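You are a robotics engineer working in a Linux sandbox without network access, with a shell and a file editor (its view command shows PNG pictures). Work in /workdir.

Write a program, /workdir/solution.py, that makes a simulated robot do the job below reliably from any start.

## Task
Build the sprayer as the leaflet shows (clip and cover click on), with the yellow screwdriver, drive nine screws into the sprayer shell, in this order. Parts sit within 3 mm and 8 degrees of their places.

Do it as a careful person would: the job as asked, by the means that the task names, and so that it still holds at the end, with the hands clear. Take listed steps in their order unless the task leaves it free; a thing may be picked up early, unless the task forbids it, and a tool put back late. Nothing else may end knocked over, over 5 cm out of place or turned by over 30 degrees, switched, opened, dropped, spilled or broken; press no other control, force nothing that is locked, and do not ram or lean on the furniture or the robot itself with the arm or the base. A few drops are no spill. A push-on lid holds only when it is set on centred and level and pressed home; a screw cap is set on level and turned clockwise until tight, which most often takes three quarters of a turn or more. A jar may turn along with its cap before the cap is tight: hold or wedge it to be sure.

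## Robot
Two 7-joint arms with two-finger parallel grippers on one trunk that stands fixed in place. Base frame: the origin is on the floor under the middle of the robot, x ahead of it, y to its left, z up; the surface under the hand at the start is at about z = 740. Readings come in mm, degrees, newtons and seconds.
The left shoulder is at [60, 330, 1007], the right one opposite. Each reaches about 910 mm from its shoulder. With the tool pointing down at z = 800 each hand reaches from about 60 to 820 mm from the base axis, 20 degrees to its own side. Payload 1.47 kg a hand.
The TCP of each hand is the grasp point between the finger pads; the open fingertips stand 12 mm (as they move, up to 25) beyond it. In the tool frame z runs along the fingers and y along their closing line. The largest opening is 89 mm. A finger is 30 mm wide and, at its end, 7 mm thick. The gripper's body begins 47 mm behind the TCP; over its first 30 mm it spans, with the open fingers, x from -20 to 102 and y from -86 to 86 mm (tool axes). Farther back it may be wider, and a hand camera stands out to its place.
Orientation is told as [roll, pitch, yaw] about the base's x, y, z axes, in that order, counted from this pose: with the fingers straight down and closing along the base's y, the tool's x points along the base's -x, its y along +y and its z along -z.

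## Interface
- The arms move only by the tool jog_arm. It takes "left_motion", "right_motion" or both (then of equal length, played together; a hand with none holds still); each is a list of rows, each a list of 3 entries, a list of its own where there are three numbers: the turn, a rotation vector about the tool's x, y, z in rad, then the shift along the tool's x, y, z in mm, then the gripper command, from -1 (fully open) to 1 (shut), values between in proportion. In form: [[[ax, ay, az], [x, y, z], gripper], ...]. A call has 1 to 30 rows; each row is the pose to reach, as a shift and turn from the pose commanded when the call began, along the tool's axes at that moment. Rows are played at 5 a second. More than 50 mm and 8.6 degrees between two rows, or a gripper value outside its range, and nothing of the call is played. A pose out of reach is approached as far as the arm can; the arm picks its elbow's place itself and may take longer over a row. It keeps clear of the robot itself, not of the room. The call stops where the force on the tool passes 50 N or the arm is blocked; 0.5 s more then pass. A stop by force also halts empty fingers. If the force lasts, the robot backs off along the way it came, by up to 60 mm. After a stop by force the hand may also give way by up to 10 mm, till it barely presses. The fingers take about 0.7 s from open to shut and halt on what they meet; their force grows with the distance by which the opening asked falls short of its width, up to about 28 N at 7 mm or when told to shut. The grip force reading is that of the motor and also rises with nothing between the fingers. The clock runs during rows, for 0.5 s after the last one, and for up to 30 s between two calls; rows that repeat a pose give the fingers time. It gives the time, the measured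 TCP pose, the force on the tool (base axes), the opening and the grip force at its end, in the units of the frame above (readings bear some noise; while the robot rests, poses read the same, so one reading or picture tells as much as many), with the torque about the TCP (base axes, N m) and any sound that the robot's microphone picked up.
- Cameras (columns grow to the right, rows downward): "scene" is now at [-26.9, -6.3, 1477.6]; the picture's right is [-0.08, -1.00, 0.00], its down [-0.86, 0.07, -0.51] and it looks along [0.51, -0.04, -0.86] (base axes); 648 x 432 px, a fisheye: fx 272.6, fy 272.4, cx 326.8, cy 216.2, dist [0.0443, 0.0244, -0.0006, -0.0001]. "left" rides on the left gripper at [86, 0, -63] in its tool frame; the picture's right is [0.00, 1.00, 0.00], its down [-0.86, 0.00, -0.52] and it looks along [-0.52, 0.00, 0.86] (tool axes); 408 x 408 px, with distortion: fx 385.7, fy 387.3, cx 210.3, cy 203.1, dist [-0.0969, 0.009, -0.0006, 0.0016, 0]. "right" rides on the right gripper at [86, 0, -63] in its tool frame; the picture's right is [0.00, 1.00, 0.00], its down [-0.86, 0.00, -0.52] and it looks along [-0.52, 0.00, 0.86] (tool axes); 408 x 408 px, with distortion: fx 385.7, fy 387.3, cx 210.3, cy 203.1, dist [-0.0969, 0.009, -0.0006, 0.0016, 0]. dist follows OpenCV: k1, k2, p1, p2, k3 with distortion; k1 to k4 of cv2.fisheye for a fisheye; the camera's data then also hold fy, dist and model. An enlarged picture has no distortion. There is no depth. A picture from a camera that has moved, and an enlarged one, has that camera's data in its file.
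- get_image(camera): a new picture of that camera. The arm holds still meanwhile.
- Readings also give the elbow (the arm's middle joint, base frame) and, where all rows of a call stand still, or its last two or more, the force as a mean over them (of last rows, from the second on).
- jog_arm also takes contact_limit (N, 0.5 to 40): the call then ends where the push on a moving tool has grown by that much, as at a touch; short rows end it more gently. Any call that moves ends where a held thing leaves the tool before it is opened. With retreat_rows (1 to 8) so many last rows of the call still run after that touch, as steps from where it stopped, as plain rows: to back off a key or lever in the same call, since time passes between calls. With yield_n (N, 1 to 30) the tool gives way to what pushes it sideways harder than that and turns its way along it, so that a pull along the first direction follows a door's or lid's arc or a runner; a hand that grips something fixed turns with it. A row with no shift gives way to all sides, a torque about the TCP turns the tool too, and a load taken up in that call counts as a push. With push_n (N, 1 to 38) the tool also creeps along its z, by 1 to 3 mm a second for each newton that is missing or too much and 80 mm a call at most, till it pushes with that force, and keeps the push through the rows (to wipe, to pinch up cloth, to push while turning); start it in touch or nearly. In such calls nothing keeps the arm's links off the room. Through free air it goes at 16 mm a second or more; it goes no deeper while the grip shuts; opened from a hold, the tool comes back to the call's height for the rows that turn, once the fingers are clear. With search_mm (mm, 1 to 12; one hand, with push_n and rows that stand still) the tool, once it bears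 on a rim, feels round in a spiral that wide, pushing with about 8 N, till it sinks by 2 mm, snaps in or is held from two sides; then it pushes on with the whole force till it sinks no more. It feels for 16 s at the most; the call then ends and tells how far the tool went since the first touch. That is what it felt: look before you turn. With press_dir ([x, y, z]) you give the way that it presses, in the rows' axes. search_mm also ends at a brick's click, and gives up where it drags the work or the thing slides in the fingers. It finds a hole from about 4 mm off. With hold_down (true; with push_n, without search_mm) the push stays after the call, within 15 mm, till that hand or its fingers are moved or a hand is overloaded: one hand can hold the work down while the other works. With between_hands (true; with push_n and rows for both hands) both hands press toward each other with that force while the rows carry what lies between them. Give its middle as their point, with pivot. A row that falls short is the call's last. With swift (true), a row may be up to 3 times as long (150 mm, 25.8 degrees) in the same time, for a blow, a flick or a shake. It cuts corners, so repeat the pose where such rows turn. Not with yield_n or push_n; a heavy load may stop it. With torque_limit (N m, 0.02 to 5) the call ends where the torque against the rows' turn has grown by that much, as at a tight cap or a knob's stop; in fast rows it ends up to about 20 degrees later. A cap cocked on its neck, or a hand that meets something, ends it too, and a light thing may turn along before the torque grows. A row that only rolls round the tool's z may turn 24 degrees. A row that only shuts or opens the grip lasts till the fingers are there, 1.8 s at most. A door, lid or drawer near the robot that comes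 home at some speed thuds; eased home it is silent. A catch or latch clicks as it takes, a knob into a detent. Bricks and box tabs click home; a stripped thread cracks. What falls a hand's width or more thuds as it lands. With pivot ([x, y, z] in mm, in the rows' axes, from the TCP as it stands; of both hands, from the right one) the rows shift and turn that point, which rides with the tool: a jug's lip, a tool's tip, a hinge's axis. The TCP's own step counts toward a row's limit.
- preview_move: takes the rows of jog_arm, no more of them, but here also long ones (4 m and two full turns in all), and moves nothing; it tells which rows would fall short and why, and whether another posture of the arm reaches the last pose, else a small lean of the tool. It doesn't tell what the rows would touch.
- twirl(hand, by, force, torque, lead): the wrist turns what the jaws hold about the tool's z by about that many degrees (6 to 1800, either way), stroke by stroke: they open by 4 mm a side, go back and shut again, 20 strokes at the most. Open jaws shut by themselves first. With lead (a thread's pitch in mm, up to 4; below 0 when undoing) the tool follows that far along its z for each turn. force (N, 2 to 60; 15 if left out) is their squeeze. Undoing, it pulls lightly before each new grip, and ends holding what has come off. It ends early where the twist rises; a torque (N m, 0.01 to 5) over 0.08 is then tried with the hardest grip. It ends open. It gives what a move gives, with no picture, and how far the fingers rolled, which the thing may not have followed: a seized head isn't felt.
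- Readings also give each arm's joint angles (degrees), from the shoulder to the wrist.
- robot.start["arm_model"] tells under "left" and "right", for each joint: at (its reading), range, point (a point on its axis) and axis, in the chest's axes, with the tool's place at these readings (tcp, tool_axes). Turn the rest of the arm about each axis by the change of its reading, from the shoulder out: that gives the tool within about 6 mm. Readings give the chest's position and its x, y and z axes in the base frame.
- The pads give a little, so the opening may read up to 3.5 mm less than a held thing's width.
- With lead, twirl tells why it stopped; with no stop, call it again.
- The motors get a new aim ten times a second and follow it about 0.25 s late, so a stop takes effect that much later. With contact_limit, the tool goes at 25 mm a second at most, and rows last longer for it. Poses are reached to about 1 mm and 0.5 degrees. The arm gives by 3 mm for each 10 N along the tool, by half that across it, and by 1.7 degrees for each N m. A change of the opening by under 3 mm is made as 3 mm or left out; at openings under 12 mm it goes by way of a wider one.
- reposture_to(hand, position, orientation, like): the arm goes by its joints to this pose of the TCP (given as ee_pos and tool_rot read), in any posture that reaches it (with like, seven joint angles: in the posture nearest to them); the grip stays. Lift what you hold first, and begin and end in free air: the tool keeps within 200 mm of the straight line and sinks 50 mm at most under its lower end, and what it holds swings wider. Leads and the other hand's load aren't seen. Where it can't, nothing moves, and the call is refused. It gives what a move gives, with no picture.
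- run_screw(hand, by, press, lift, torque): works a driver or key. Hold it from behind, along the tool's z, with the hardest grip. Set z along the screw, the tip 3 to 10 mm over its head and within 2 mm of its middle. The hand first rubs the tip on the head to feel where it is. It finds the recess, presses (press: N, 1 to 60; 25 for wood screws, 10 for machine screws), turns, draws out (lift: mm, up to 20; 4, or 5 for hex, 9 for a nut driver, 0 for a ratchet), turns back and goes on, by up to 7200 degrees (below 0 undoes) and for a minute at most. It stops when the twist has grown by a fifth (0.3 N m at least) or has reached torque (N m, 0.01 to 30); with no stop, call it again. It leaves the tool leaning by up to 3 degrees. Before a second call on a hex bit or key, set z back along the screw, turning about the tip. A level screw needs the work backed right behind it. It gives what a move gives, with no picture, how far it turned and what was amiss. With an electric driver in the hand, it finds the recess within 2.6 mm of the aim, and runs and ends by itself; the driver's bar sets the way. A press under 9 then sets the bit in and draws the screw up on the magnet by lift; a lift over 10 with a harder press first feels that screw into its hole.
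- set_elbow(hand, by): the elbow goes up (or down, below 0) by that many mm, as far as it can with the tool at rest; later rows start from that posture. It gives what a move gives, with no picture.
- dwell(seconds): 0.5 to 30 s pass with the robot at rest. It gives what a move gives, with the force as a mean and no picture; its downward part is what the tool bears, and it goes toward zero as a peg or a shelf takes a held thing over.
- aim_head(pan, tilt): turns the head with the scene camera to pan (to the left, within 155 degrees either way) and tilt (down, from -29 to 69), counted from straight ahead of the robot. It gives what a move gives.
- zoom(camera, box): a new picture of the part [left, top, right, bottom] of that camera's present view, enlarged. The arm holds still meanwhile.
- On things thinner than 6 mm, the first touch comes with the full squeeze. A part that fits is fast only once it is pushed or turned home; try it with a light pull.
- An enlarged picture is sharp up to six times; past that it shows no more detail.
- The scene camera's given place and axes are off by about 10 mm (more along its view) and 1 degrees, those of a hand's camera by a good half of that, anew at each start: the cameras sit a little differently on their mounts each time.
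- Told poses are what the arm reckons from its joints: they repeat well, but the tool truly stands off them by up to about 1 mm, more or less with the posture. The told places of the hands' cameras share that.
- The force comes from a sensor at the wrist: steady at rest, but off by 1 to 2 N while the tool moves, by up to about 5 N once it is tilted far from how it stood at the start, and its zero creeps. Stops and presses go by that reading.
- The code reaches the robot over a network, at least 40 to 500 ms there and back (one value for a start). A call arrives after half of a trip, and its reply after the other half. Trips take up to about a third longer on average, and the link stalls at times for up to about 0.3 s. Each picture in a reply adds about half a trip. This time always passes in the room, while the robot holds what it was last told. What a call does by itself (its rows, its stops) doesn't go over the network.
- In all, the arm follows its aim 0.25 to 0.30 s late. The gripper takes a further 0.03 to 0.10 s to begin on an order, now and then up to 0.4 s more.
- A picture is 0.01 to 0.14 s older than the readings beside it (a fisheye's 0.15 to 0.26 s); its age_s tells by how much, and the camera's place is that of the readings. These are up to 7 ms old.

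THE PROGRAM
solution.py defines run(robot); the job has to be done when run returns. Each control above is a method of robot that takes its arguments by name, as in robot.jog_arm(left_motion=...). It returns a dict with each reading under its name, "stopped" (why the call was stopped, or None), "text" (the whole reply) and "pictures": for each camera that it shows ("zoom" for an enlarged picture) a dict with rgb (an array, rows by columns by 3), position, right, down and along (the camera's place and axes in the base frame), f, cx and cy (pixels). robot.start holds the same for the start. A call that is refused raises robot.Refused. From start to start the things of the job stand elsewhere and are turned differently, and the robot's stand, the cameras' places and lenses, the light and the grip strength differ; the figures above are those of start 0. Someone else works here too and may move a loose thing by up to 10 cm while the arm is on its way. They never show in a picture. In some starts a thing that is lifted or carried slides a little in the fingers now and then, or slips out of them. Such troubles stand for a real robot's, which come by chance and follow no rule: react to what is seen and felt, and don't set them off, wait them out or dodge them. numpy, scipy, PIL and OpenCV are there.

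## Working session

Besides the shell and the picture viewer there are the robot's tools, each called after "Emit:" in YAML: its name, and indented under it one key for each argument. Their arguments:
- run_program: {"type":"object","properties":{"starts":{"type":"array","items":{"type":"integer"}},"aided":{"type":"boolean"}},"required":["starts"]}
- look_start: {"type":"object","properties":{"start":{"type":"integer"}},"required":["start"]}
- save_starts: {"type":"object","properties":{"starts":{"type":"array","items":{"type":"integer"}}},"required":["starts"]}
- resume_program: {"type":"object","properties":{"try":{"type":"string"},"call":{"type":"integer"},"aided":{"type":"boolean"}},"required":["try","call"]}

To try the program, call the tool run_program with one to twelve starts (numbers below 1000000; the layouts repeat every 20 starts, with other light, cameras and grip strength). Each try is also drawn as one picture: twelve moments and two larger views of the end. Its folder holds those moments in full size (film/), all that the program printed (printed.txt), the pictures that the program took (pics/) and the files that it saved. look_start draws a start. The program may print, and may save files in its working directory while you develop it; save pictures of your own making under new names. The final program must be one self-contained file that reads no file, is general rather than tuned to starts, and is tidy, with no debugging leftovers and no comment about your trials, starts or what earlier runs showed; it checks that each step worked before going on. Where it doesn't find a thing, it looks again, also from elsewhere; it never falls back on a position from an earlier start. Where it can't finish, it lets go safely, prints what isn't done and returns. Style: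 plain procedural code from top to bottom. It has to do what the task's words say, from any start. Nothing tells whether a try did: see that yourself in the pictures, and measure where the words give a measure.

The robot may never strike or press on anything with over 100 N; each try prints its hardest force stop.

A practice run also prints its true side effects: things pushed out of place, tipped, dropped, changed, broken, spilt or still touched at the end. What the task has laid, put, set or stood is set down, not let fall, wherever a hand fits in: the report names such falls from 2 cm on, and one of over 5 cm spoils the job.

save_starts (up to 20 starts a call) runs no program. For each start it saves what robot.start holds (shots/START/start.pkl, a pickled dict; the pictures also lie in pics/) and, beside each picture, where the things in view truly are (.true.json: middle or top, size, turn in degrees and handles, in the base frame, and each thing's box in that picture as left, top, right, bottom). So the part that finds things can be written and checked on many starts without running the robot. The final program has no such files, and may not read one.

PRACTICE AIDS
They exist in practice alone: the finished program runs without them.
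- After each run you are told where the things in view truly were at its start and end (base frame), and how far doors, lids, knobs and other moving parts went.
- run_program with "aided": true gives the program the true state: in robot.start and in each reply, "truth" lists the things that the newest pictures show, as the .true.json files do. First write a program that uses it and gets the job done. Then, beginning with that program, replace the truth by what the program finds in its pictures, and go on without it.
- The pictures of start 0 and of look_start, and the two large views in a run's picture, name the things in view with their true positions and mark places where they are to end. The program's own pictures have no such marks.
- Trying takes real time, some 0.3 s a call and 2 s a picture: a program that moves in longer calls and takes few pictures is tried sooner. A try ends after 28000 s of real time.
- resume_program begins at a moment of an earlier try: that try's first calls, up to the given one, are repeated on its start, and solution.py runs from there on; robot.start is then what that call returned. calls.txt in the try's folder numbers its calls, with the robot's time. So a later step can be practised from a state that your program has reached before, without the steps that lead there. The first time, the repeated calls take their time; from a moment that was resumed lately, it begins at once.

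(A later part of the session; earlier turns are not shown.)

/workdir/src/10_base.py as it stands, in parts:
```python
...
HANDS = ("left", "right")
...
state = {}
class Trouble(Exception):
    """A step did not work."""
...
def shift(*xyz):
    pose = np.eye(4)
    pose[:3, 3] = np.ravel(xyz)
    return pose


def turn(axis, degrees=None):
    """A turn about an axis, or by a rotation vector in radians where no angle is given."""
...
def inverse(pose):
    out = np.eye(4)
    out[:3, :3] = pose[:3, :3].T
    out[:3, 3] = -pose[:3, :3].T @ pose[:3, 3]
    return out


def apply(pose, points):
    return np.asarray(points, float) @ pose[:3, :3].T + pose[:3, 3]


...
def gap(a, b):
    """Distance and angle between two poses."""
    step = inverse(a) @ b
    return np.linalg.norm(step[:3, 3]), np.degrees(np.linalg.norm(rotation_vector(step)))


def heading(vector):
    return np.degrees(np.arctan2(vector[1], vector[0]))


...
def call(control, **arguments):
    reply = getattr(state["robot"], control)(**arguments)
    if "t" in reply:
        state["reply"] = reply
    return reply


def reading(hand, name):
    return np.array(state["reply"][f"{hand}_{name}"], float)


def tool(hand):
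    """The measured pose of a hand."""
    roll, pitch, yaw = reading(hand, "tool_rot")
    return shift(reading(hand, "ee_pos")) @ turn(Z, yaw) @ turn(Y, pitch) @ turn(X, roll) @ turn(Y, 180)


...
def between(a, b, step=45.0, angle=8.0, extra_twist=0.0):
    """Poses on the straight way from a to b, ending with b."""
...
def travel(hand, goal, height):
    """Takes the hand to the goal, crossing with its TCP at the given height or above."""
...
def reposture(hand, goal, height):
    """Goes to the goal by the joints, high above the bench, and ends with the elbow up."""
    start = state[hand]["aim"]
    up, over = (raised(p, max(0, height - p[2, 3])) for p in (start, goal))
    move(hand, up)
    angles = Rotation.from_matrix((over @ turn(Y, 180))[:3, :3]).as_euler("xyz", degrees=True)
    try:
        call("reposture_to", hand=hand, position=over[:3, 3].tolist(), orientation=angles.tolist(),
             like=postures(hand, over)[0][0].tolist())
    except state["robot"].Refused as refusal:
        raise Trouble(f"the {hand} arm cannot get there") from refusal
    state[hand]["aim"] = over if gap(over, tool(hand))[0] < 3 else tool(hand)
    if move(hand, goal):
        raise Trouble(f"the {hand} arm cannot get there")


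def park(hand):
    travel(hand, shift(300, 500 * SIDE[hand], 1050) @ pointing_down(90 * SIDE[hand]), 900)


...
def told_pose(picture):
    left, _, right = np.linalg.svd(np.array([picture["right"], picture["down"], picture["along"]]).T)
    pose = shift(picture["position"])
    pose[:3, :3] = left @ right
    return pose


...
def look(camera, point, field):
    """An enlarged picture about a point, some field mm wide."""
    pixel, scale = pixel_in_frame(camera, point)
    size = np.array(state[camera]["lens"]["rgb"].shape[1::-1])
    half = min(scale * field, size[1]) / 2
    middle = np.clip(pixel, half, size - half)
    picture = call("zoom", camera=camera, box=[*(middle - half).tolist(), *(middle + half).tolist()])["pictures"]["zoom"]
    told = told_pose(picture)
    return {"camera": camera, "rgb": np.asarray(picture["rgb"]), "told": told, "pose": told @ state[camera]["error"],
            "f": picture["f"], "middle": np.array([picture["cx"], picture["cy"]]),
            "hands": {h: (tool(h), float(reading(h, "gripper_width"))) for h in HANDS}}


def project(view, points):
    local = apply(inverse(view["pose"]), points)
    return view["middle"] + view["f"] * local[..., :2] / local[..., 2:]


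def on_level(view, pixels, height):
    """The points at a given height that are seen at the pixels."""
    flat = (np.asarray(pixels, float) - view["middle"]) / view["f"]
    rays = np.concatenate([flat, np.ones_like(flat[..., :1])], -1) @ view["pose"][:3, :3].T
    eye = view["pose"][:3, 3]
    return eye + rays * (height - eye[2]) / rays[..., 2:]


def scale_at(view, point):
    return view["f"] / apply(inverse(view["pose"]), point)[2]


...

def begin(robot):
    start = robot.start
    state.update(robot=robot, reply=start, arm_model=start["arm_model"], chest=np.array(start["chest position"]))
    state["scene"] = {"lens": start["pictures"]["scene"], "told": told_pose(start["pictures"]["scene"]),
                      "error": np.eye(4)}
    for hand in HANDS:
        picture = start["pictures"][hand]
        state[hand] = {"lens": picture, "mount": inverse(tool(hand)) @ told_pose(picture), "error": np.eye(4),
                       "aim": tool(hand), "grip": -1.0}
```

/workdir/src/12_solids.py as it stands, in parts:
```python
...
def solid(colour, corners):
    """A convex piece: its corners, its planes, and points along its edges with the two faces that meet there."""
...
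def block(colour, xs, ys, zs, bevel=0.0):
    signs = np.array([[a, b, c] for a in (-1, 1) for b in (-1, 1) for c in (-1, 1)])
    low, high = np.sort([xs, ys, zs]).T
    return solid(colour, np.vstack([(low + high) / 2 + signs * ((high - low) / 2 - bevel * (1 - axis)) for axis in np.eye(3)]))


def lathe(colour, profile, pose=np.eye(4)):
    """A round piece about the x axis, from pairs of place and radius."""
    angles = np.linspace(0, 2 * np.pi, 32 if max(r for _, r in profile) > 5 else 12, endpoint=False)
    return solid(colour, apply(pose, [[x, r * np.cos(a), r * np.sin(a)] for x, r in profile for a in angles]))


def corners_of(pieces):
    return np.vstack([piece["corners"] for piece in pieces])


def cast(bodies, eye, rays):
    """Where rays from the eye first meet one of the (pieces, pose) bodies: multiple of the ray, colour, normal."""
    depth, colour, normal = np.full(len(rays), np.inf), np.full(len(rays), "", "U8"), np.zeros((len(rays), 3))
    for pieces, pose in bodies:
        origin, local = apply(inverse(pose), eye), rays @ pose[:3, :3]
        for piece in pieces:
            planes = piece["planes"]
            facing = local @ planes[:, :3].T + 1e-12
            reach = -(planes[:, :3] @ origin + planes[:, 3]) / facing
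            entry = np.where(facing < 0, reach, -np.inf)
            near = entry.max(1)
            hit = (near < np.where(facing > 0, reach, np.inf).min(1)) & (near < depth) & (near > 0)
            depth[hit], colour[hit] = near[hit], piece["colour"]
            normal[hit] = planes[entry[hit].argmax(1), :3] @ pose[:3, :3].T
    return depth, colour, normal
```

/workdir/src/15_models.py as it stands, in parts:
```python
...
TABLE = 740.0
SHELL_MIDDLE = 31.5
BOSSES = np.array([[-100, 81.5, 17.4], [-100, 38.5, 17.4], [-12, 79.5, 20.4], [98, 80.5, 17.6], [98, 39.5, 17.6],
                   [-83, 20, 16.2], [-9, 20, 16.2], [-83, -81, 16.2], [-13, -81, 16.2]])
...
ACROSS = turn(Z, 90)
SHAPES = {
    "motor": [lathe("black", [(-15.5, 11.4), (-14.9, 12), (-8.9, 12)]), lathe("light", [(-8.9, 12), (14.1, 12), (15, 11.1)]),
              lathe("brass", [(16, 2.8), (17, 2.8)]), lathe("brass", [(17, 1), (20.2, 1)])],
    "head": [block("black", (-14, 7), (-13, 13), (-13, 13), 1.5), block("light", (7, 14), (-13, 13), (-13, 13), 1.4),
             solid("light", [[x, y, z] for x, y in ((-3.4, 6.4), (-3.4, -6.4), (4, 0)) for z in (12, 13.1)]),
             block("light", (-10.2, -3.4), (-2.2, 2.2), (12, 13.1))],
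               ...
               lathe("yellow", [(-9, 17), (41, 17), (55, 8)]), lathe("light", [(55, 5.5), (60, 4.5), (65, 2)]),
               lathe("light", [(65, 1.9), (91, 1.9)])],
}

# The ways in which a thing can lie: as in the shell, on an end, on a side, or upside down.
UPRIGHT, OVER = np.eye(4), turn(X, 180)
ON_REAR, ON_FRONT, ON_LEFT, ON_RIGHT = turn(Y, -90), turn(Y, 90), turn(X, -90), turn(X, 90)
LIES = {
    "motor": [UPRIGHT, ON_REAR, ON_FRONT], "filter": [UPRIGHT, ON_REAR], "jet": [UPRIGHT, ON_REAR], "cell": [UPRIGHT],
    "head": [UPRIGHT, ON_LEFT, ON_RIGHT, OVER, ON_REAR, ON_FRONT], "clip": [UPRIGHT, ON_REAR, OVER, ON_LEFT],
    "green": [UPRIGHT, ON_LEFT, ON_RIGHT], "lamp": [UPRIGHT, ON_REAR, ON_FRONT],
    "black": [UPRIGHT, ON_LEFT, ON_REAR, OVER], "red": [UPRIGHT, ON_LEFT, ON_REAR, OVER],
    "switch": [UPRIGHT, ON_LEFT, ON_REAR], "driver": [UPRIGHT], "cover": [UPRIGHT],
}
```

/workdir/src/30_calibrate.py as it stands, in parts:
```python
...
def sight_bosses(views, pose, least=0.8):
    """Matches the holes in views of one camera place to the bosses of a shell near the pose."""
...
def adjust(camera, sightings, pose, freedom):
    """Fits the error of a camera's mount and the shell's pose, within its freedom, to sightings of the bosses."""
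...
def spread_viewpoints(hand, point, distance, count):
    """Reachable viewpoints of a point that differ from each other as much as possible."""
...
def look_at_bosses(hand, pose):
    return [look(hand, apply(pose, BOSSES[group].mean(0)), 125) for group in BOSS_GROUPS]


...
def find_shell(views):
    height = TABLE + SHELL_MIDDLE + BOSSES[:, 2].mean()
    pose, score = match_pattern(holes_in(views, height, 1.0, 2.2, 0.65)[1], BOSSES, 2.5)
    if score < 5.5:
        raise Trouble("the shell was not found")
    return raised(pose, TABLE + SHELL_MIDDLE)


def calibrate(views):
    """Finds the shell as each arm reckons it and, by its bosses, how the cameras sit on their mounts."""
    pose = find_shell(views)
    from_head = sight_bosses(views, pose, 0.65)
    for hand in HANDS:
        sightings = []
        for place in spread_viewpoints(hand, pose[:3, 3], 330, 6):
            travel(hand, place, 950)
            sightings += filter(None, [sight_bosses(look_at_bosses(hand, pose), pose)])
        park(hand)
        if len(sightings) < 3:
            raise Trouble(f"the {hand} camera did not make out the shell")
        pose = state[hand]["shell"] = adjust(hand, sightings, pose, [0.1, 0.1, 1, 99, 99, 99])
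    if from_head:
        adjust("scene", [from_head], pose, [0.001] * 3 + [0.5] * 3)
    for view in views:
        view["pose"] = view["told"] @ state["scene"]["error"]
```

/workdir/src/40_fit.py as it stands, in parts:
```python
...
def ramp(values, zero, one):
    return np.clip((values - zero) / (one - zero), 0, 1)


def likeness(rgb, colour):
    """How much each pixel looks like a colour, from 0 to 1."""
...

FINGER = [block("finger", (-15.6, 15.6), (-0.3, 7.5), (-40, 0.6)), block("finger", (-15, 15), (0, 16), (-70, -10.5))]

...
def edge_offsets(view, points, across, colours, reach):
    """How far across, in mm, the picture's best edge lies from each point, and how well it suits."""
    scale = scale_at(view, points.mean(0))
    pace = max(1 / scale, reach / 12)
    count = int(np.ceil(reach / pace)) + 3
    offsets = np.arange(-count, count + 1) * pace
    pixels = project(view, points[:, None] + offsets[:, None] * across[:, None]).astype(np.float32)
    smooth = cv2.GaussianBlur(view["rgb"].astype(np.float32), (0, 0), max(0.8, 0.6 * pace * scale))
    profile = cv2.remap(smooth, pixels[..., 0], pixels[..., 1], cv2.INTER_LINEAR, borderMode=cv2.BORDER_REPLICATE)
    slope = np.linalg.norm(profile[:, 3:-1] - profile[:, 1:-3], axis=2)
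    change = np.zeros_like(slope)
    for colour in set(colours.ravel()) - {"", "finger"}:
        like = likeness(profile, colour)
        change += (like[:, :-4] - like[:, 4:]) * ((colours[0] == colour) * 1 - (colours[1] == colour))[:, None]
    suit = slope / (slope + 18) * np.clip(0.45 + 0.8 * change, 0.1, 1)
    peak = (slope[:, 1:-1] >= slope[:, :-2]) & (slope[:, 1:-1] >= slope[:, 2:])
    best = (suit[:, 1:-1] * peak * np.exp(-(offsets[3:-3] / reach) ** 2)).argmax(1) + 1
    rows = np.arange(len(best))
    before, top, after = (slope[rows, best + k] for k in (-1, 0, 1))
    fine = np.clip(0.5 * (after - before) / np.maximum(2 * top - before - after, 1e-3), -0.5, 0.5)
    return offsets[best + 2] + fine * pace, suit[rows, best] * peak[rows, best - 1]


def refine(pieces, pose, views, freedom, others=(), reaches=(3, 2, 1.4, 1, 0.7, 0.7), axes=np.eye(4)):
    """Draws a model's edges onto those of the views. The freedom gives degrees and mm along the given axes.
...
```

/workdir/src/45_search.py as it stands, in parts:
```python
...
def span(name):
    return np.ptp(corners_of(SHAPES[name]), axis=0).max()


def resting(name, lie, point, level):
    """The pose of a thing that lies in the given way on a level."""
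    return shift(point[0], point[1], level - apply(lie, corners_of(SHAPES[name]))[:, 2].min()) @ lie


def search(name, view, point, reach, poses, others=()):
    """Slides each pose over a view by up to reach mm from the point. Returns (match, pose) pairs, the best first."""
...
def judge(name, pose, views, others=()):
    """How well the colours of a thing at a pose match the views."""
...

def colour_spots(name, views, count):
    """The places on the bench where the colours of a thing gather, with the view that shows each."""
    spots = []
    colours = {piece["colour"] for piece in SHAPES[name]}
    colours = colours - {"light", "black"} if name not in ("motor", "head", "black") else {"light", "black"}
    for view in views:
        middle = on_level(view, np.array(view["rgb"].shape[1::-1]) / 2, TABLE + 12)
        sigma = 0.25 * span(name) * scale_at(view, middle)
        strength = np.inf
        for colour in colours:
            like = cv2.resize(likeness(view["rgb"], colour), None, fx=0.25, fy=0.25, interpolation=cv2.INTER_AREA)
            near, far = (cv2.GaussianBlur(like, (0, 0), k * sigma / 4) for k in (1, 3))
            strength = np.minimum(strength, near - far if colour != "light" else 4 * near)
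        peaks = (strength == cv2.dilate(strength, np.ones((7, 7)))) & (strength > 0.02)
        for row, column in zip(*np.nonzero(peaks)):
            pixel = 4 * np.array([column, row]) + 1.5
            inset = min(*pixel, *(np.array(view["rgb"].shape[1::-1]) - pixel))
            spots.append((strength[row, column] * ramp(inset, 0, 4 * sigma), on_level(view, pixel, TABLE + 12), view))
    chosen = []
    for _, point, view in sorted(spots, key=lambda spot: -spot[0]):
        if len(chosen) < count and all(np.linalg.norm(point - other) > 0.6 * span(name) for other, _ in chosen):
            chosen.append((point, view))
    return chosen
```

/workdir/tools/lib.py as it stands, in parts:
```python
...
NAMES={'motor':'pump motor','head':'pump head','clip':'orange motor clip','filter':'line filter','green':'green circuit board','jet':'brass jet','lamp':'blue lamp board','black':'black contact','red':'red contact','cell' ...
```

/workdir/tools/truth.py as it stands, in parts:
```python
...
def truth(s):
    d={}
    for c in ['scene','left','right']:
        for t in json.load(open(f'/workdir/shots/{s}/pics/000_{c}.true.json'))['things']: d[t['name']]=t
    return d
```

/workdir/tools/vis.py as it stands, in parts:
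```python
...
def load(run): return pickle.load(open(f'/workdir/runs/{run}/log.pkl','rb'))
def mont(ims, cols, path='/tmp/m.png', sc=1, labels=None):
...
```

View /tmp/m.png

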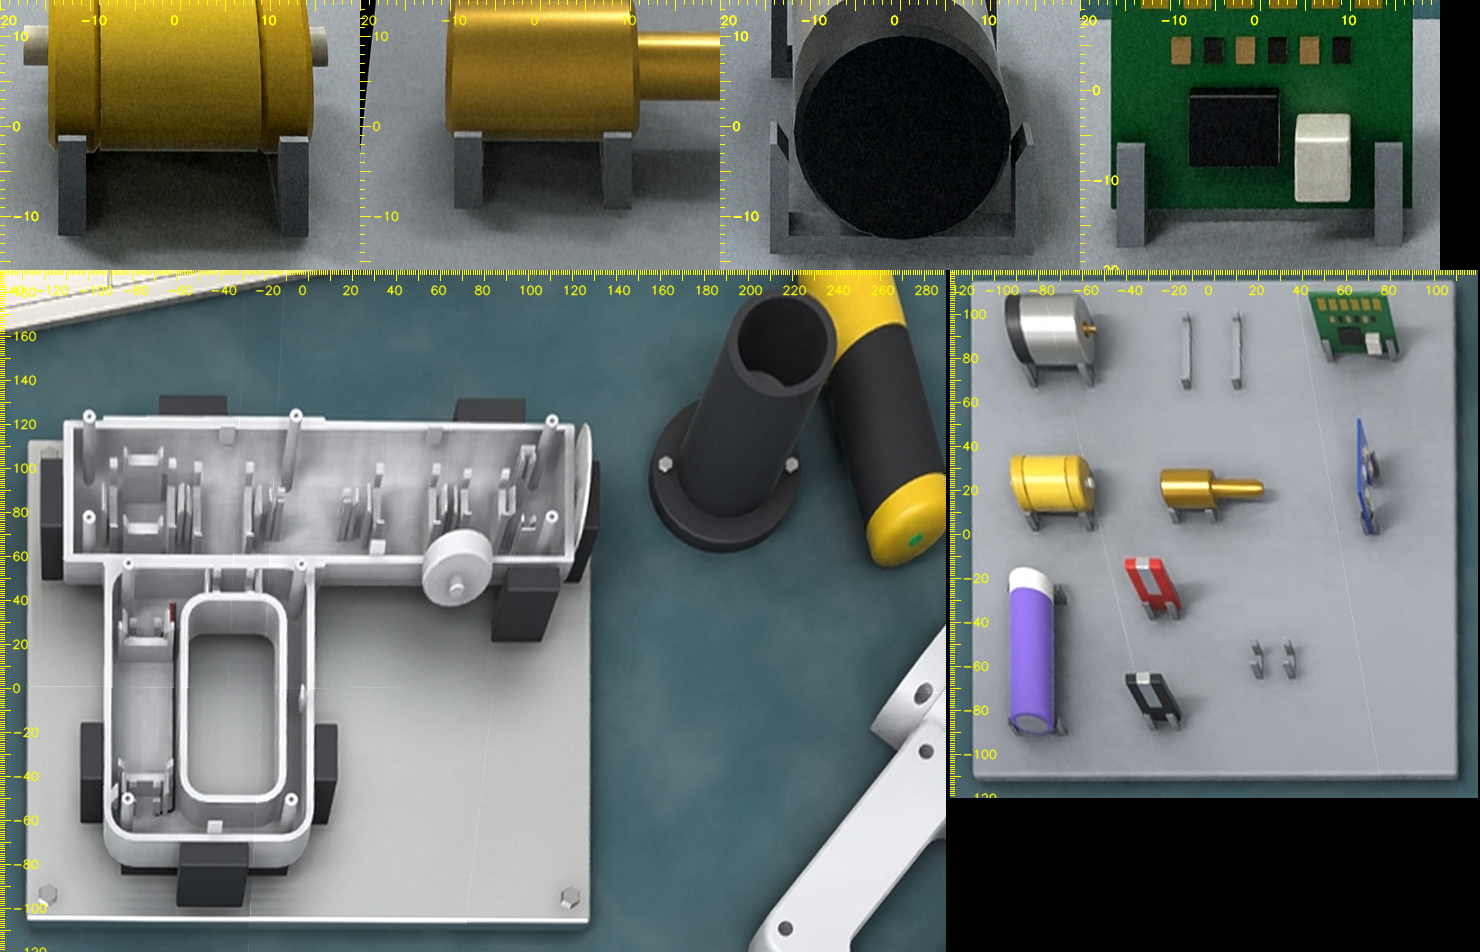

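```bash
cd /workdir; python3 - <<'E'
s=open('src/12_solids.py').read()
s=s.replace('''    """Where rays from the eye first meet one of the (pieces, pose) bodies: multiple of the ray, colour, normal."""''','''    """Where rays from the eye first meet one of the (pieces, pose) bodies: multiple of the ray, colour, normal.

    Only the first body keeps its colours.
    """''')
s=s.replace("    for pieces, pose in bodies:\n","    for index, (pieces, pose) in enumerate(bodies):\n")
s=s.replace('near[hit], piece["colour"]','near[hit], "other" if index else piece["colour"]')
s=s.replace('''def corners_of''','''def arch(colour, xs, middle, half_width, floor, height):
    angles = np.linspace(0, np.pi, 17)
    return solid(colour, [[x, middle + half_width * np.cos(a), floor + height * np.sin(a)] for x in xs for a in angles])


def ribs(rows, pose, floor):
    """Grey blocks on a floor, from rows of x from, x to, y from, y to, top."""
    return [solid("light", apply(pose, [[x, y, z] for x in row[:2] for y in row[2:4] for z in (floor, row[4])])) for row in rows]


def posts(x, inner, outer, top):
    """Rows for the four posts of a cradle."""
    return [(a * x - 1.5, a * x + 1.5, b * inner, b * outer, top) for a in (-1, 1) for b in (-1, 1)]


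def corners_of''')
s=s.replace('''    return solid(colour, np.vstack([(low + high) / 2 + signs * ((high - low) / 2 - bevel * (1 - axis)) for axis in np.eye(3)]))''','''    return solid(colour, np.vstack([(low + high) / 2 + signs * ((high - low) / 2 - bevel * (1 - axis)) for axis in np.eye(3)]))''')
open('src/12_solids.py','w').write(s)
s=open('src/40_fit.py').read()
s=s.replace('{"", "finger"}','{"", "other"}').replace('block("finger"','block("black"')
open('src/40_fit.py','w').write(s)
s=open('src/15_models.py').read()
s=s.replace("SHELL_MIDDLE = 31.5","SHELL_MIDDLE = 31.65")
s=s.replace('''               lathe("light", [(65, 1.9), (91, 1.9)])],
}
''','''               lathe("light", [(65, 1.9), (91, 1.9)])],
    "holder": [lathe("black", [(-35, 34), (-29, 34)], turn(Y, -90)), lathe("black", [(-29, 22), (35, 22)], turn(Y, -90))],
    "cover": [arch("light", (-111, -97), 60, 30, -13.5, 24), arch("light", (-97, 2), 60, 32.5, -13.5, 27),
              arch("light", (2, 111), 60, 30, -13.5, 24)]
             + [block("light", xs, ys, (-13.5, 6.5), 2) for xs, ys in (((-92, -57), (-92, 34)), ((-18, -2), (-92, 34)),
                                                                     ((-92, -2), (13, 34)), ((-92, -2), (-92, -70)))],
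}

# Where each part sits in the shell, in the order of the leaflet, and where it waits on the parts board.
SEATS = {"motor": (-76.5, 60, 7), "head": (-41.1, 60, 7), "clip": (-76.5, 60, 13.5), "filter": (38.9, 60, 7),
         "green": (-2.2, 60, 9), "jet": (72.9, 60, 7), "lamp": (90.4, 60, 10), "black": (-75.2, -65.8, 9),
         "red": (-75.2, 5.9, 9), "cell": (-75.2, -30, 9), "switch": (-37.2, 21.4, 9), "cover": (0, 0, 19.5)}
CRADLES = {"motor": (-68, 78, 14), "filter": (-68, 11, 12), "green": (68, 78, 17), "jet": (-8, 11, 9), "lamp": (72, 11, 15),
           "red": (-22, -37, 16), "black": (-22, -87, 16), "cell": (-78, -63.5, 11)}

SHAPES["board"] = [block("light", (-110, 110), (-112.5, 112.5), (-6, 0))] + [
    piece for pose, rows in (
        (shift(-68, 78, 0), posts(12.8, 12.2, 14.5, 12)), (shift(0, 78, 0), posts(11.2, 13.2, 15.6, 11)),
        (shift(68, 78, 0), posts(14.2, 1, 3, 11)), (shift(-68, 11, 0), posts(12.3, 10.2, 12.7, 11)),
        (shift(-8, 11, 0), posts(8.3, 7.2, 9.7, 8.5)), (shift(72, 11, 0) @ ACROSS, posts(13.3, 1, 3, 11)),
        (shift(-22, -37, 0), posts(5, 2.6, 4.5, 11)), (shift(-22, -87, 0), posts(5, 2.6, 4.5, 11)),
        (shift(-78, -63.5, 0) @ ACROSS, posts(29.8, 9.2, 11.8, 10.5)), (shift(28, -60, 0), posts(7, 3.3, 5.3, 11)))
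    for piece in ribs(rows, pose, 0)]
SHAPES["shell"] = ribs([
    (-111, 111, 34, 86, -4), (-111, 111, 84, 92.5, 6), (-111, 111, 27, 36, 6), (-111, -106, 29, 91, 6), (106, 111, 29, 91, 6),
    (111, 118, 36, 84, 16), (45, 75, 17, 34, 20), (-93, -2, -91, 30, -4), (-93, -89.5, -91, 30, 6), (-5.5, -2, -91, 30, 6),
    (-93, -2, -91, -87.5, 6), (-60.5, -56.5, -72, 14, 6), (-18, -14, -72, 14, 6), (-58, -16, 12, 16.5, 6), (-58, -16, -74, -70, 6),
    (-43.5, -37, 84, 87, 11), (46.5, 53, 84, 87, 11), (21.5, 28, 33, 36, 11), (-90, -87, -76.5, -70, 11),
    (-49, -42, -88, -85, 11), (-8.5, -5, -32, -25, 11),
    (-94.3, -92, 54, 66, 4), (-61, -55, 54, 66, 4), (-27, -15, 54, 66, 5), (10.5, 24, 54, 66, 5), (54, 62, 54, 66, 4),
    (84, 86.2, 54, 66, 3), (-85, -68, 73, 77, 5), (-85, -68, 43, 47, 5), (87.5, 93.4, 71.9, 78.2, 9), (87.5, 93.4, 41.8, 48.1, 9),
    (-85.5, -65, 1.5, 10.2, 5), (-85.5, -65, -70.2, -61.5, 5), (-49.5, -25, 16, 27, 6)], np.eye(4), -20) + [
    piece for pose, rows in (
        (shift(-76.5, 60, 0), posts(12.8, 12.2, 14.8, 6) + posts(7, 12.9, 17, 9)), (shift(-41.1, 60, 0), posts(11.2, 13.2, 15.8, 3)),
        (shift(38.9, 60, 0), posts(12.3, 10.2, 12.8, 6)), (shift(72.9, 60, 0), posts(8.3, 7.2, 9.8, 7)),
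        (shift(-75.2, -30, 0) @ ACROSS, posts(29.8, 9.2, 12, 9)))
    for piece in ribs(rows, pose, -20)] + [
    lathe("light", [(-20, 2.7), (z + 0.5, 2.7)], shift(x, y, 0) @ turn(Y, -90)) for x, y, z in BOSSES]
SHAPES["nest"] = ribs([(-127, 127, -106, 112, -25.5)], np.eye(4), -31) + ribs([
    (-121, -111, 45, 77, 2), (118, 128, 45, 77, 2), (-70, -37, 93, 103, 2), (57, 90, 91, 101, 2), (77, 105, 19, 30, 2),
    (-103, -93, -64, -37, 2), (-2, 8, -64, -37, 2), (-60, -30, -102, -91, 2)], np.eye(4), -26)

# Along which of its axes the fingers may close on a thing, and how wide it is there.
GRIPS = {"motor": [(X, 30.5), (Y, 24)], "head": [(Y, 26), (X, 28), (Z, 26)], "clip": [(X, 12), (Y, 31.6)],
         "filter": [(X, 30), (Y, 19.8)], "green": [(Y, 1.6)], "jet": [(Y, 14)], "lamp": [(X, 1.6)],
         "black": [(Y, 4.5), (X, 16)], "red": [(Y, 4.5), (X, 16)], "cell": [(X, 18)], "switch": [(Y, 6.4), (X, 20)],
         "driver": [(Y, 34)]}
ROLL_AXES = {"motor": X, "filter": X, "jet": X, "cell": Y, "driver": X}
REVERSIBLE = ("clip", "switch", "filter", "black", "red")
''')
s=s.replace('"cover": [UPRIGHT],','"cover": [UPRIGHT], "holder": [UPRIGHT],')
open('src/15_models.py','w').write(s)

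s=open('src/10_base.py').read()
s=s.replace('''    return shift(reading(hand, "ee_pos")) @''','''    return shift(reading(hand, "ee_pos") + state[hand]["offset"]) @''')
s=s.replace('position=over[:3, 3].tolist()','position=(over[:3, 3] - state[hand]["offset"]).tolist()')
s=s.replace("    told = told_pose(picture)\n    return {","    told = shift(state[camera][\"offset\"]) @ told_pose(picture)\n    return {")
s=s[:s.index('def begin')]+'''def begin(robot):
    start = robot.start
    state.clear()
    state.update(robot=robot, reply=start, arm_model=start["arm_model"], chest=np.array(start["chest position"]),
                 things={}, done=[], grasps={}, tall=np.full((450, 800), TABLE, np.float32))
    for camera in ("scene",) + HANDS:
        state[camera] = {"lens": start["pictures"][camera], "error": np.eye(4), "offset": np.zeros(3)}
    for hand in HANDS:
        state[hand].update(mount=inverse(tool(hand)) @ told_pose(start["pictures"][hand]), aim=tool(hand), grip=-1.0)
        park(hand)
    call("aim_head", pan=0, tilt=55)
    state["scene"]["told"] = told_pose(call("get_image", camera="scene")["pictures"]["scene"])
'''
open('src/10_base.py','w').write(s)

s=open('src/30_calibrate.py').read()
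s=s[:s.index('def calibrate')]+'''def calibrate(views):
    """Finds the shell and, by its bosses, how the cameras sit on their mounts and by how much the arms differ."""
    pose = find_shell(views)
    from_head = sight_bosses(views, pose, 0.65)
    found = []
    for hand in HANDS:
        sightings = []
        for place in spread_viewpoints(hand, pose[:3, 3], 330, 6):
            travel(hand, place, 950)
            sightings += filter(None, [sight_bosses(look_at_bosses(hand, pose), pose)])
        park(hand)
        if len(sightings) < 3:
            raise Trouble(f"the {hand} camera did not make out the shell")
        pose = adjust(hand, sightings, pose, [0.1, 0.1, 1, 99, 99, 99])
        found.append(pose)
    pose = between(*found, step=gap(*found)[0] * 0.6 + 1e-3, angle=90)[0]
    if pose[2, 2] > np.cos(np.radians(1)):
        pose = shift(pose[0, 3], pose[1, 3], TABLE + SHELL_MIDDLE) @ turn(Z, heading(pose[:3, 0]))
    for hand, own in zip(HANDS, found):
        state[hand]["offset"] = pose[:3, 3] - own[:3, 3]
        state[hand]["aim"] = shift(state[hand]["offset"]) @ state[hand]["aim"]
    if from_head:
        adjust("scene", [from_head], pose, [0.001] * 3 + [0.5] * 3)
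    for view in views:
        view["pose"] = view["told"] @ state["scene"]["error"]
    state["things"].update(shell=pose, nest=pose)
'''
open('src/30_calibrate.py','w').write(s)

s=open('src/45_search.py').read()
i=s.index('def colour_spots')
s=s[:i]+'''def colour_spots(name, views):
    """The places on the bench where the colours of a thing gather, strongest first, each with a view of it."""
    spots = []
    colours = {piece["colour"] for piece in SHAPES[name]}
    colours = colours if name in ("motor", "head", "black", "holder", "cover") else colours - {"light", "black"}
    for view in views:
        size = np.array(view["rgb"].shape[1::-1])
        width = span(name) * scale_at(view, on_level(view, size / 2, TABLE)) / 4
        strength = np.inf
        for colour in colours:
            like = cv2.resize(likeness(view["rgb"], colour), None, fx=0.25, fy=0.25, interpolation=cv2.INTER_AREA)
            if colour != "light":
                like -= cv2.morphologyEx(like, cv2.MORPH_OPEN, np.ones((int(1.1 * width),) * 2), borderType=cv2.BORDER_REPLICATE)
            strength = np.minimum(strength, cv2.GaussianBlur(like, (0, 0), width / 4) * (4 if colour == "light" else 1))
        for row, column in zip(*np.nonzero((strength == cv2.dilate(strength, np.ones((7, 7)))) & (strength > 0.03))):
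            pixel = 4 * np.array([column, row]) + 1.5
            inset = ramp(min(*pixel, *(size - pixel)), 0, 4 * width)
            spots.append((strength[row, column] * inset, on_level(view, pixel, TABLE + 12), view))
    chosen = []
    for _, point, view in sorted(spots, key=lambda spot: -spot[0]):
        if all(np.linalg.norm(point - other) > 0.5 * span(name) for other, _ in chosen):
            chosen.append((point, view))
    return chosen
'''
s=s.replace("others)[0])","others)[0])")
open('src/45_search.py','w').write(s)
E
cat > src/50_bench.py <<'E'


# ---------------------------------------------------------------- what stands on the bench

MAP_CORNER, MAP_CELL = np.array([150.0, -800.0]), 2.0


def fill(grid, cells, value):
    cv2.fillConvexPoly(grid, cv2.convexHull(np.round(cells[:, ::-1] * 8).astype(np.int32)), float(value), cv2.LINE_8, 3)


def map_bench(views):
    """Marks the bare bench, and takes whatever else is large and not yet known for something tall."""
    shape = state["tall"].shape
    cells = np.stack(np.meshgrid(*map(np.arange, shape), indexing="ij"), -1) * MAP_CELL + MAP_CORNER
    points = np.dstack([cells, np.full(shape, TABLE)])
    bare = np.zeros(shape, np.float32)
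    for view in views:
        pixels = project(view, points).astype(np.float32)
        like = likeness(cv2.GaussianBlur(view["rgb"], (0, 0), 1.5), "table")
        bare = np.maximum(bare, cv2.remap(like, pixels[..., 0], pixels[..., 1], cv2.INTER_LINEAR))
    bare = cv2.morphologyEx((bare > 0.5).astype(np.uint8), cv2.MORPH_OPEN, np.ones((3, 3)))
    known = np.zeros(shape, np.uint8)
    for name, pose in state["things"].items():
        for piece in SHAPES[name]:
            shadow = on_level(views[0], project(views[0], apply(pose, piece["corners"])), TABLE)
            fill(known, (shadow[:, :2] - MAP_CORNER) / MAP_CELL, 1)
    known = cv2.dilate(known, np.ones((7, 7)))
    other = cv2.morphologyEx(1 - (bare | known), cv2.MORPH_OPEN, np.ones((25, 25)))
    other[np.cumsum(cv2.erode(bare, np.ones((9, 9))) * (cells[..., 0] > state["things"]["nest"][0, 3] - 100), 0) == 0] = 0
    inward = cv2.distanceTransform(other, cv2.DIST_L2, 3) * MAP_CELL
    state["tall"] = (TABLE + other * np.minimum(70 + 3 * inward, 280)).astype(np.float32)
    state["bare"] = bare


def heights(centre, reach, cell, without=()):
    """A map about a point of how high things stand: the grid, its corner and its cell."""
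    count, corner = int(2 * reach / cell), centre[:2] - reach
    grid = np.full((count, count), TABLE, np.float32)
    tops = [apply(pose, piece["corners"]) for name, pose in state["things"].items() if name not in without
            for piece in SHAPES[name]]
    for corners in sorted(tops, key=lambda corners: corners[:, 2].max()):
        fill(grid, (corners[:, :2] - corner) / cell, corners[:, 2].max())
    into = np.column_stack([np.eye(2) * MAP_CELL / cell, ((MAP_CORNER - corner) / cell)[::-1]])
    return np.maximum(grid, cv2.warpAffine(state["tall"], into, (count, count), borderValue=TABLE)), corner, cell


def widened(chart, by):
    size = 2 * int(round(by / chart[2])) + 1
    return cv2.dilate(chart[0], cv2.getStructuringElement(cv2.MORPH_ELLIPSE, (size, size))), *chart[1:]


def height_at(chart, points):
    grid, corner, cell = chart
    index = np.clip((points[..., :2] - corner) / cell + 0.5, 0, len(grid) - 1).astype(int)
    return grid[index[..., 0], index[..., 1]]


def clearance(chart, poses, points):
    """For each pose, how far above the map the lowest of the points that ride with it stays."""
    out = []
    for first in range(0, len(poses), 500):
        some = poses[first:first + 500].astype(np.float32)
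        placed = points.astype(np.float32) @ some[:, :3, :3].transpose(0, 2, 1) + some[:, None, :3, 3]
        out.append((placed[..., 2] - height_at(chart, placed)).min(1))
    return np.concatenate(out + [[]])


def skin(xs, ys, zs, step):
    """Points on the faces of a box."""
    grid = np.stack(np.meshgrid(*(np.linspace(a, b, int(np.ceil(abs(b - a) / step)) + 1) for a, b in (xs, ys, zs))), -1)
    inner = np.zeros(grid.shape[:3], bool)
    inner[1:-1, 1:-1, 1:-1] = True
    return grid[~inner]


def finger_points(width, opening):
    """Points about the room that the fingers sweep between two openings, counted from the middle of their tips."""
    rim = [(x, 0) for x in np.linspace(0, 11.5, 6)] + [(13.3, -0.5), (14.5, -1.7)] + [(15, -z) for z in np.arange(3.5, 36, 2.6)]
    step = [(x, -11) for x in (0, 2.7, 5.4, 8)] + [(8, -z) for z in np.arange(14, 36, 3)]
    outer = opening / 2 + 7
    half = [(x, y, z) for x, z in rim for y in np.linspace(width / 2 + 1, outer, 6)]
    half += [(x, outer + y, z) for x, z in step for y in (2.2, 4.4, 6.5)]
    return np.vstack([np.array(half) * [a, b, 1] for a in (-1, 1) for b in (-1, 1)])


def body_points(opening):
    """Points on the gripper behind its fingers, on its camera and on the wrist, in the tool's frame."""
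    knuckle, link = opening / 2 + 18, min(opening / 2 + 50, 86)
    return np.vstack([skin(*box, 11) for box in (
        ((-15, 15), (-knuckle, knuckle), (-16, -36)), ((-8, 8), (-link, link), (-36, -50)), ((-22, 34), (-54, 54), (-44, -82)),
        ((-58, 39), (-54, 54), (-82, -185)), ((76, 113), (-14, 14), (-65, -100)), ((-58, 58), (-58, 58), (-185, -300)))])


def hand_clearance(poses, opening, without=()):
    """How far the whole hand stays above everything, for poses with room to spare."""
    poses = np.array(poses).reshape(-1, 4, 4)
    low, high = poses[:, :2, 3].min(0), poses[:, :2, 3].max(0)
    chart = widened(heights((low + high) / 2, (high - low).max() / 2 + 330, 3, without), 7)
    return clearance(chart, poses, np.vstack([body_points(opening), finger_points(opening, opening)[::9] + [0, 0, 25]]))


def neighbours(name, pose):
    """The pieces of other things that may hide a thing at a pose, as bodies for casting rays."""
    bodies = []
    for other, place in state["things"].items():
        middle, reach = apply(inverse(place), pose[:3, 3]), span(name) / 2 + 20
        pieces = [piece for piece in SHAPES[other] if other != name and (
            np.abs(np.clip(middle, piece["corners"].min(0), piece["corners"].max(0)) - middle)[:2] < reach).all()]
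        bodies += [(pieces, place)] if pieces else []
    return bodies


def support_level(point):
    """The height of what a thing at this point would lie on."""
    levels = [TABLE]
    for name in {"board", "nest"} & set(state["things"]):
        pose, corners = state["things"][name], SHAPES[name][0]["corners"]
        local = apply(inverse(pose), point)[:2]
        if (local > corners.min(0)[:2]).all() and (local < corners.max(0)[:2]).all():
            levels.append(apply(pose, corners)[:, 2].max())
    return max(levels)


def unrolled(name, pose):
    """The same pose of a round thing, turned about its own axis so that its z is up as far as can be."""
    if name not in ROLL_AXES or abs(pose[2, :3] @ ROLL_AXES[name]) > 0.9:
        return pose
    axis = ROLL_AXES[name]
    up = pose[2, :3] - axis * (pose[2, :3] @ axis)
    return pose @ turn(axis, np.degrees(np.arctan2(np.cross(Z, up) @ axis, up[2])))


def best_fit(name, views, point, reach, lies, level=None):
    """The pose of a thing near a point that suits the views best, with its merit (2 at the very best)."""
    level = support_level(point) if level is None else level
    sharp = views[0]["camera"] != "scene"
    freedom = np.array([8, 8, 15, 6, 6, 4] if sharp else [3, 3, 15, 6, 6, 1.5]) * 1.0
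    tries = []
    for lie in lies:
        poses = [resting(name, turn(Z, yaw) @ lie, point, level) for yaw in range(0, 360, 18)]
        found = search(name, views[0], point, reach, poses, neighbours(name, poses[0]) if name not in ("driver", "cover") else ())
        tries += [found[0]] + [pair for pair in found if gap(pair[1], found[0][1])[1] > 50][:1]
    best = (-9, None)
    for _, pose in sorted(tries, key=lambda pair: -pair[0])[:8 if sharp else 3]:
        others = neighbours(name, pose)
        pose, share = refine(SHAPES[name], pose, views, freedom, others, tuple(np.array([4, 3, 2, 1.4, 1, 0.7]) * (1 if sharp else 1.3)))
        best = max(best, (share + judge(name, pose, views, others), unrolled(name, pose)), key=lambda pair: pair[0])
    return best


def find_on_bench(name, views, lies, near=None, level=None):
    """Looks for a thing in the pictures from the head and returns its pose, or None."""
    chart = heights(np.array([600, 0]), 800, 4, [other for other in state["things"] if other not in ("holder", "driver", "cover") or other == name])
    spots = [(point, view) for point, view in colour_spots(name, views) if height_at(chart, point) < TABLE + 15][:30]
    if near is not None:
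        spots.sort(key=lambda spot: np.linalg.norm(spot[0] - near) > 130)
    best = (0.85, None)
    for point, view in spots[:14]:
        best = max(best, best_fit(name, [view], point, 0.4 * span(name), lies, level), key=lambda pair: pair[0])
        if best[0] > 1.45:
            break
    say("found", name, best[0])
    return best[1]


def place_board(name, pose):
    """Takes the board's place, and that of the parts on it, from a part that sits in its cradle."""
    things = state["things"]
    board = shift(pose[0, 3], pose[1, 3], TABLE + 6) @ turn(Z, heading(pose[:3, 0])) @ shift(*-np.array(CRADLES[name][:2]), 0)
    things["board"] = board
    things.update({part: board @ shift(CRADLES[part]) for part in state["cradled"]})


def take_stock(views):
    """Finds everything that the job needs, and maps the rest of the bench."""
    things = state["things"]
    state["cradled"] = set(CRADLES)
    for name in ("driver", "holder", "cover", "cell"):
        pose = find_on_bench(name, views, [UPRIGHT], level=TABLE + 8 if name == "cell" else None)
        if pose is not None:
            things[name] = pose
    if "cell" in things:
        place_board("cell", things["cell"])
    map_bench(views)
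    for name in ("clip", "switch", "head"):
        pose = find_on_bench(name, views, LIES[name])
        if pose is not None:
            things[name] = pose
E
cat > /tmp/a.py <<'E'
exec(open('/workdir/tools/lib.py').read())
from truth import truth
import time
def say(*a): print(*[np.round(x, 2).tolist() if isinstance(x, (np.ndarray, float)) else x for x in a],end='; ')
ims=[]
for run,s in (('011_start0',0),('010_start7',7)):
    L=load(run); V=[v for v in L if v['tag'].startswith('survey')]; T=truth(s)
    S=shift(553,-100,771.65)@turn(Z,-90)
    state.update(things={'shell':S,'nest':S},tall=np.full((450, 800), TABLE, np.float32))
    t0=time.time(); take_stock(V); print(time.time()-t0)
    for n,p in state['things'].items():
        if NAMES.get(n) in T: print(n,(p[:3,3]-T[NAMES[n]]['centre']).round(),end=' ')
    print(state['things']['holder'][:3,3])
    g=heights(np.array([600,0.]),750,2)[0][150:600]
    ims.append(cv2.applyColorMap(np.clip(np.sqrt(g-740)*16,0,255).astype(np.uint8)[::-1,::-1],cv2.COLORMAP_TURBO)[...,::-1])
mont(ims,2)
E
python3 /tmp/a.py
```

```text
found driver 1.63; found holder 1.48; found cover 1.12; found cell 1.67; found clip 1.86; found switch 1.61; found head 1.65; 16.943474531173706
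driver [ 2. -1. -1.] cover [-2.  2.  4.] cell [2. 1. 0.] lamp [4. 0. 0.] filter [3. 1. 0.] black [4. 0. 0.] jet [ 5. 12.  0.] green [6. 1. 0.] motor [3. 1. 0.] red [3. 0. 0.] clip [ 2.  1. -0.] switch [2. 0. 0.] head [ 3.  1. -0.] [ 653.74 -290.78  774.12]
found driver 1.58; found holder 1.38; found cover 1.45; found cell 1.66; found clip 1.86; found switch 1.36; found head 1.72; 13.772825002670288
driver [ 2. -1. -0.] cover [2. 0. 1.] cell [ 1. -2.  0.] lamp [ 5. -1.  0.] filter [ 2. -0.  0.] black [ 2. -3.  0.] jet [ 5. 11.  0.] green [ 7. -0.  0.] motor [2. 2. 0.] red [ 2. -2.  0.] clip [ 2. -1. -0.] switch [ 1. -1.  0.] head [ 2.  0. -0.] [ 654.76 -289.78  774.4 ]
```

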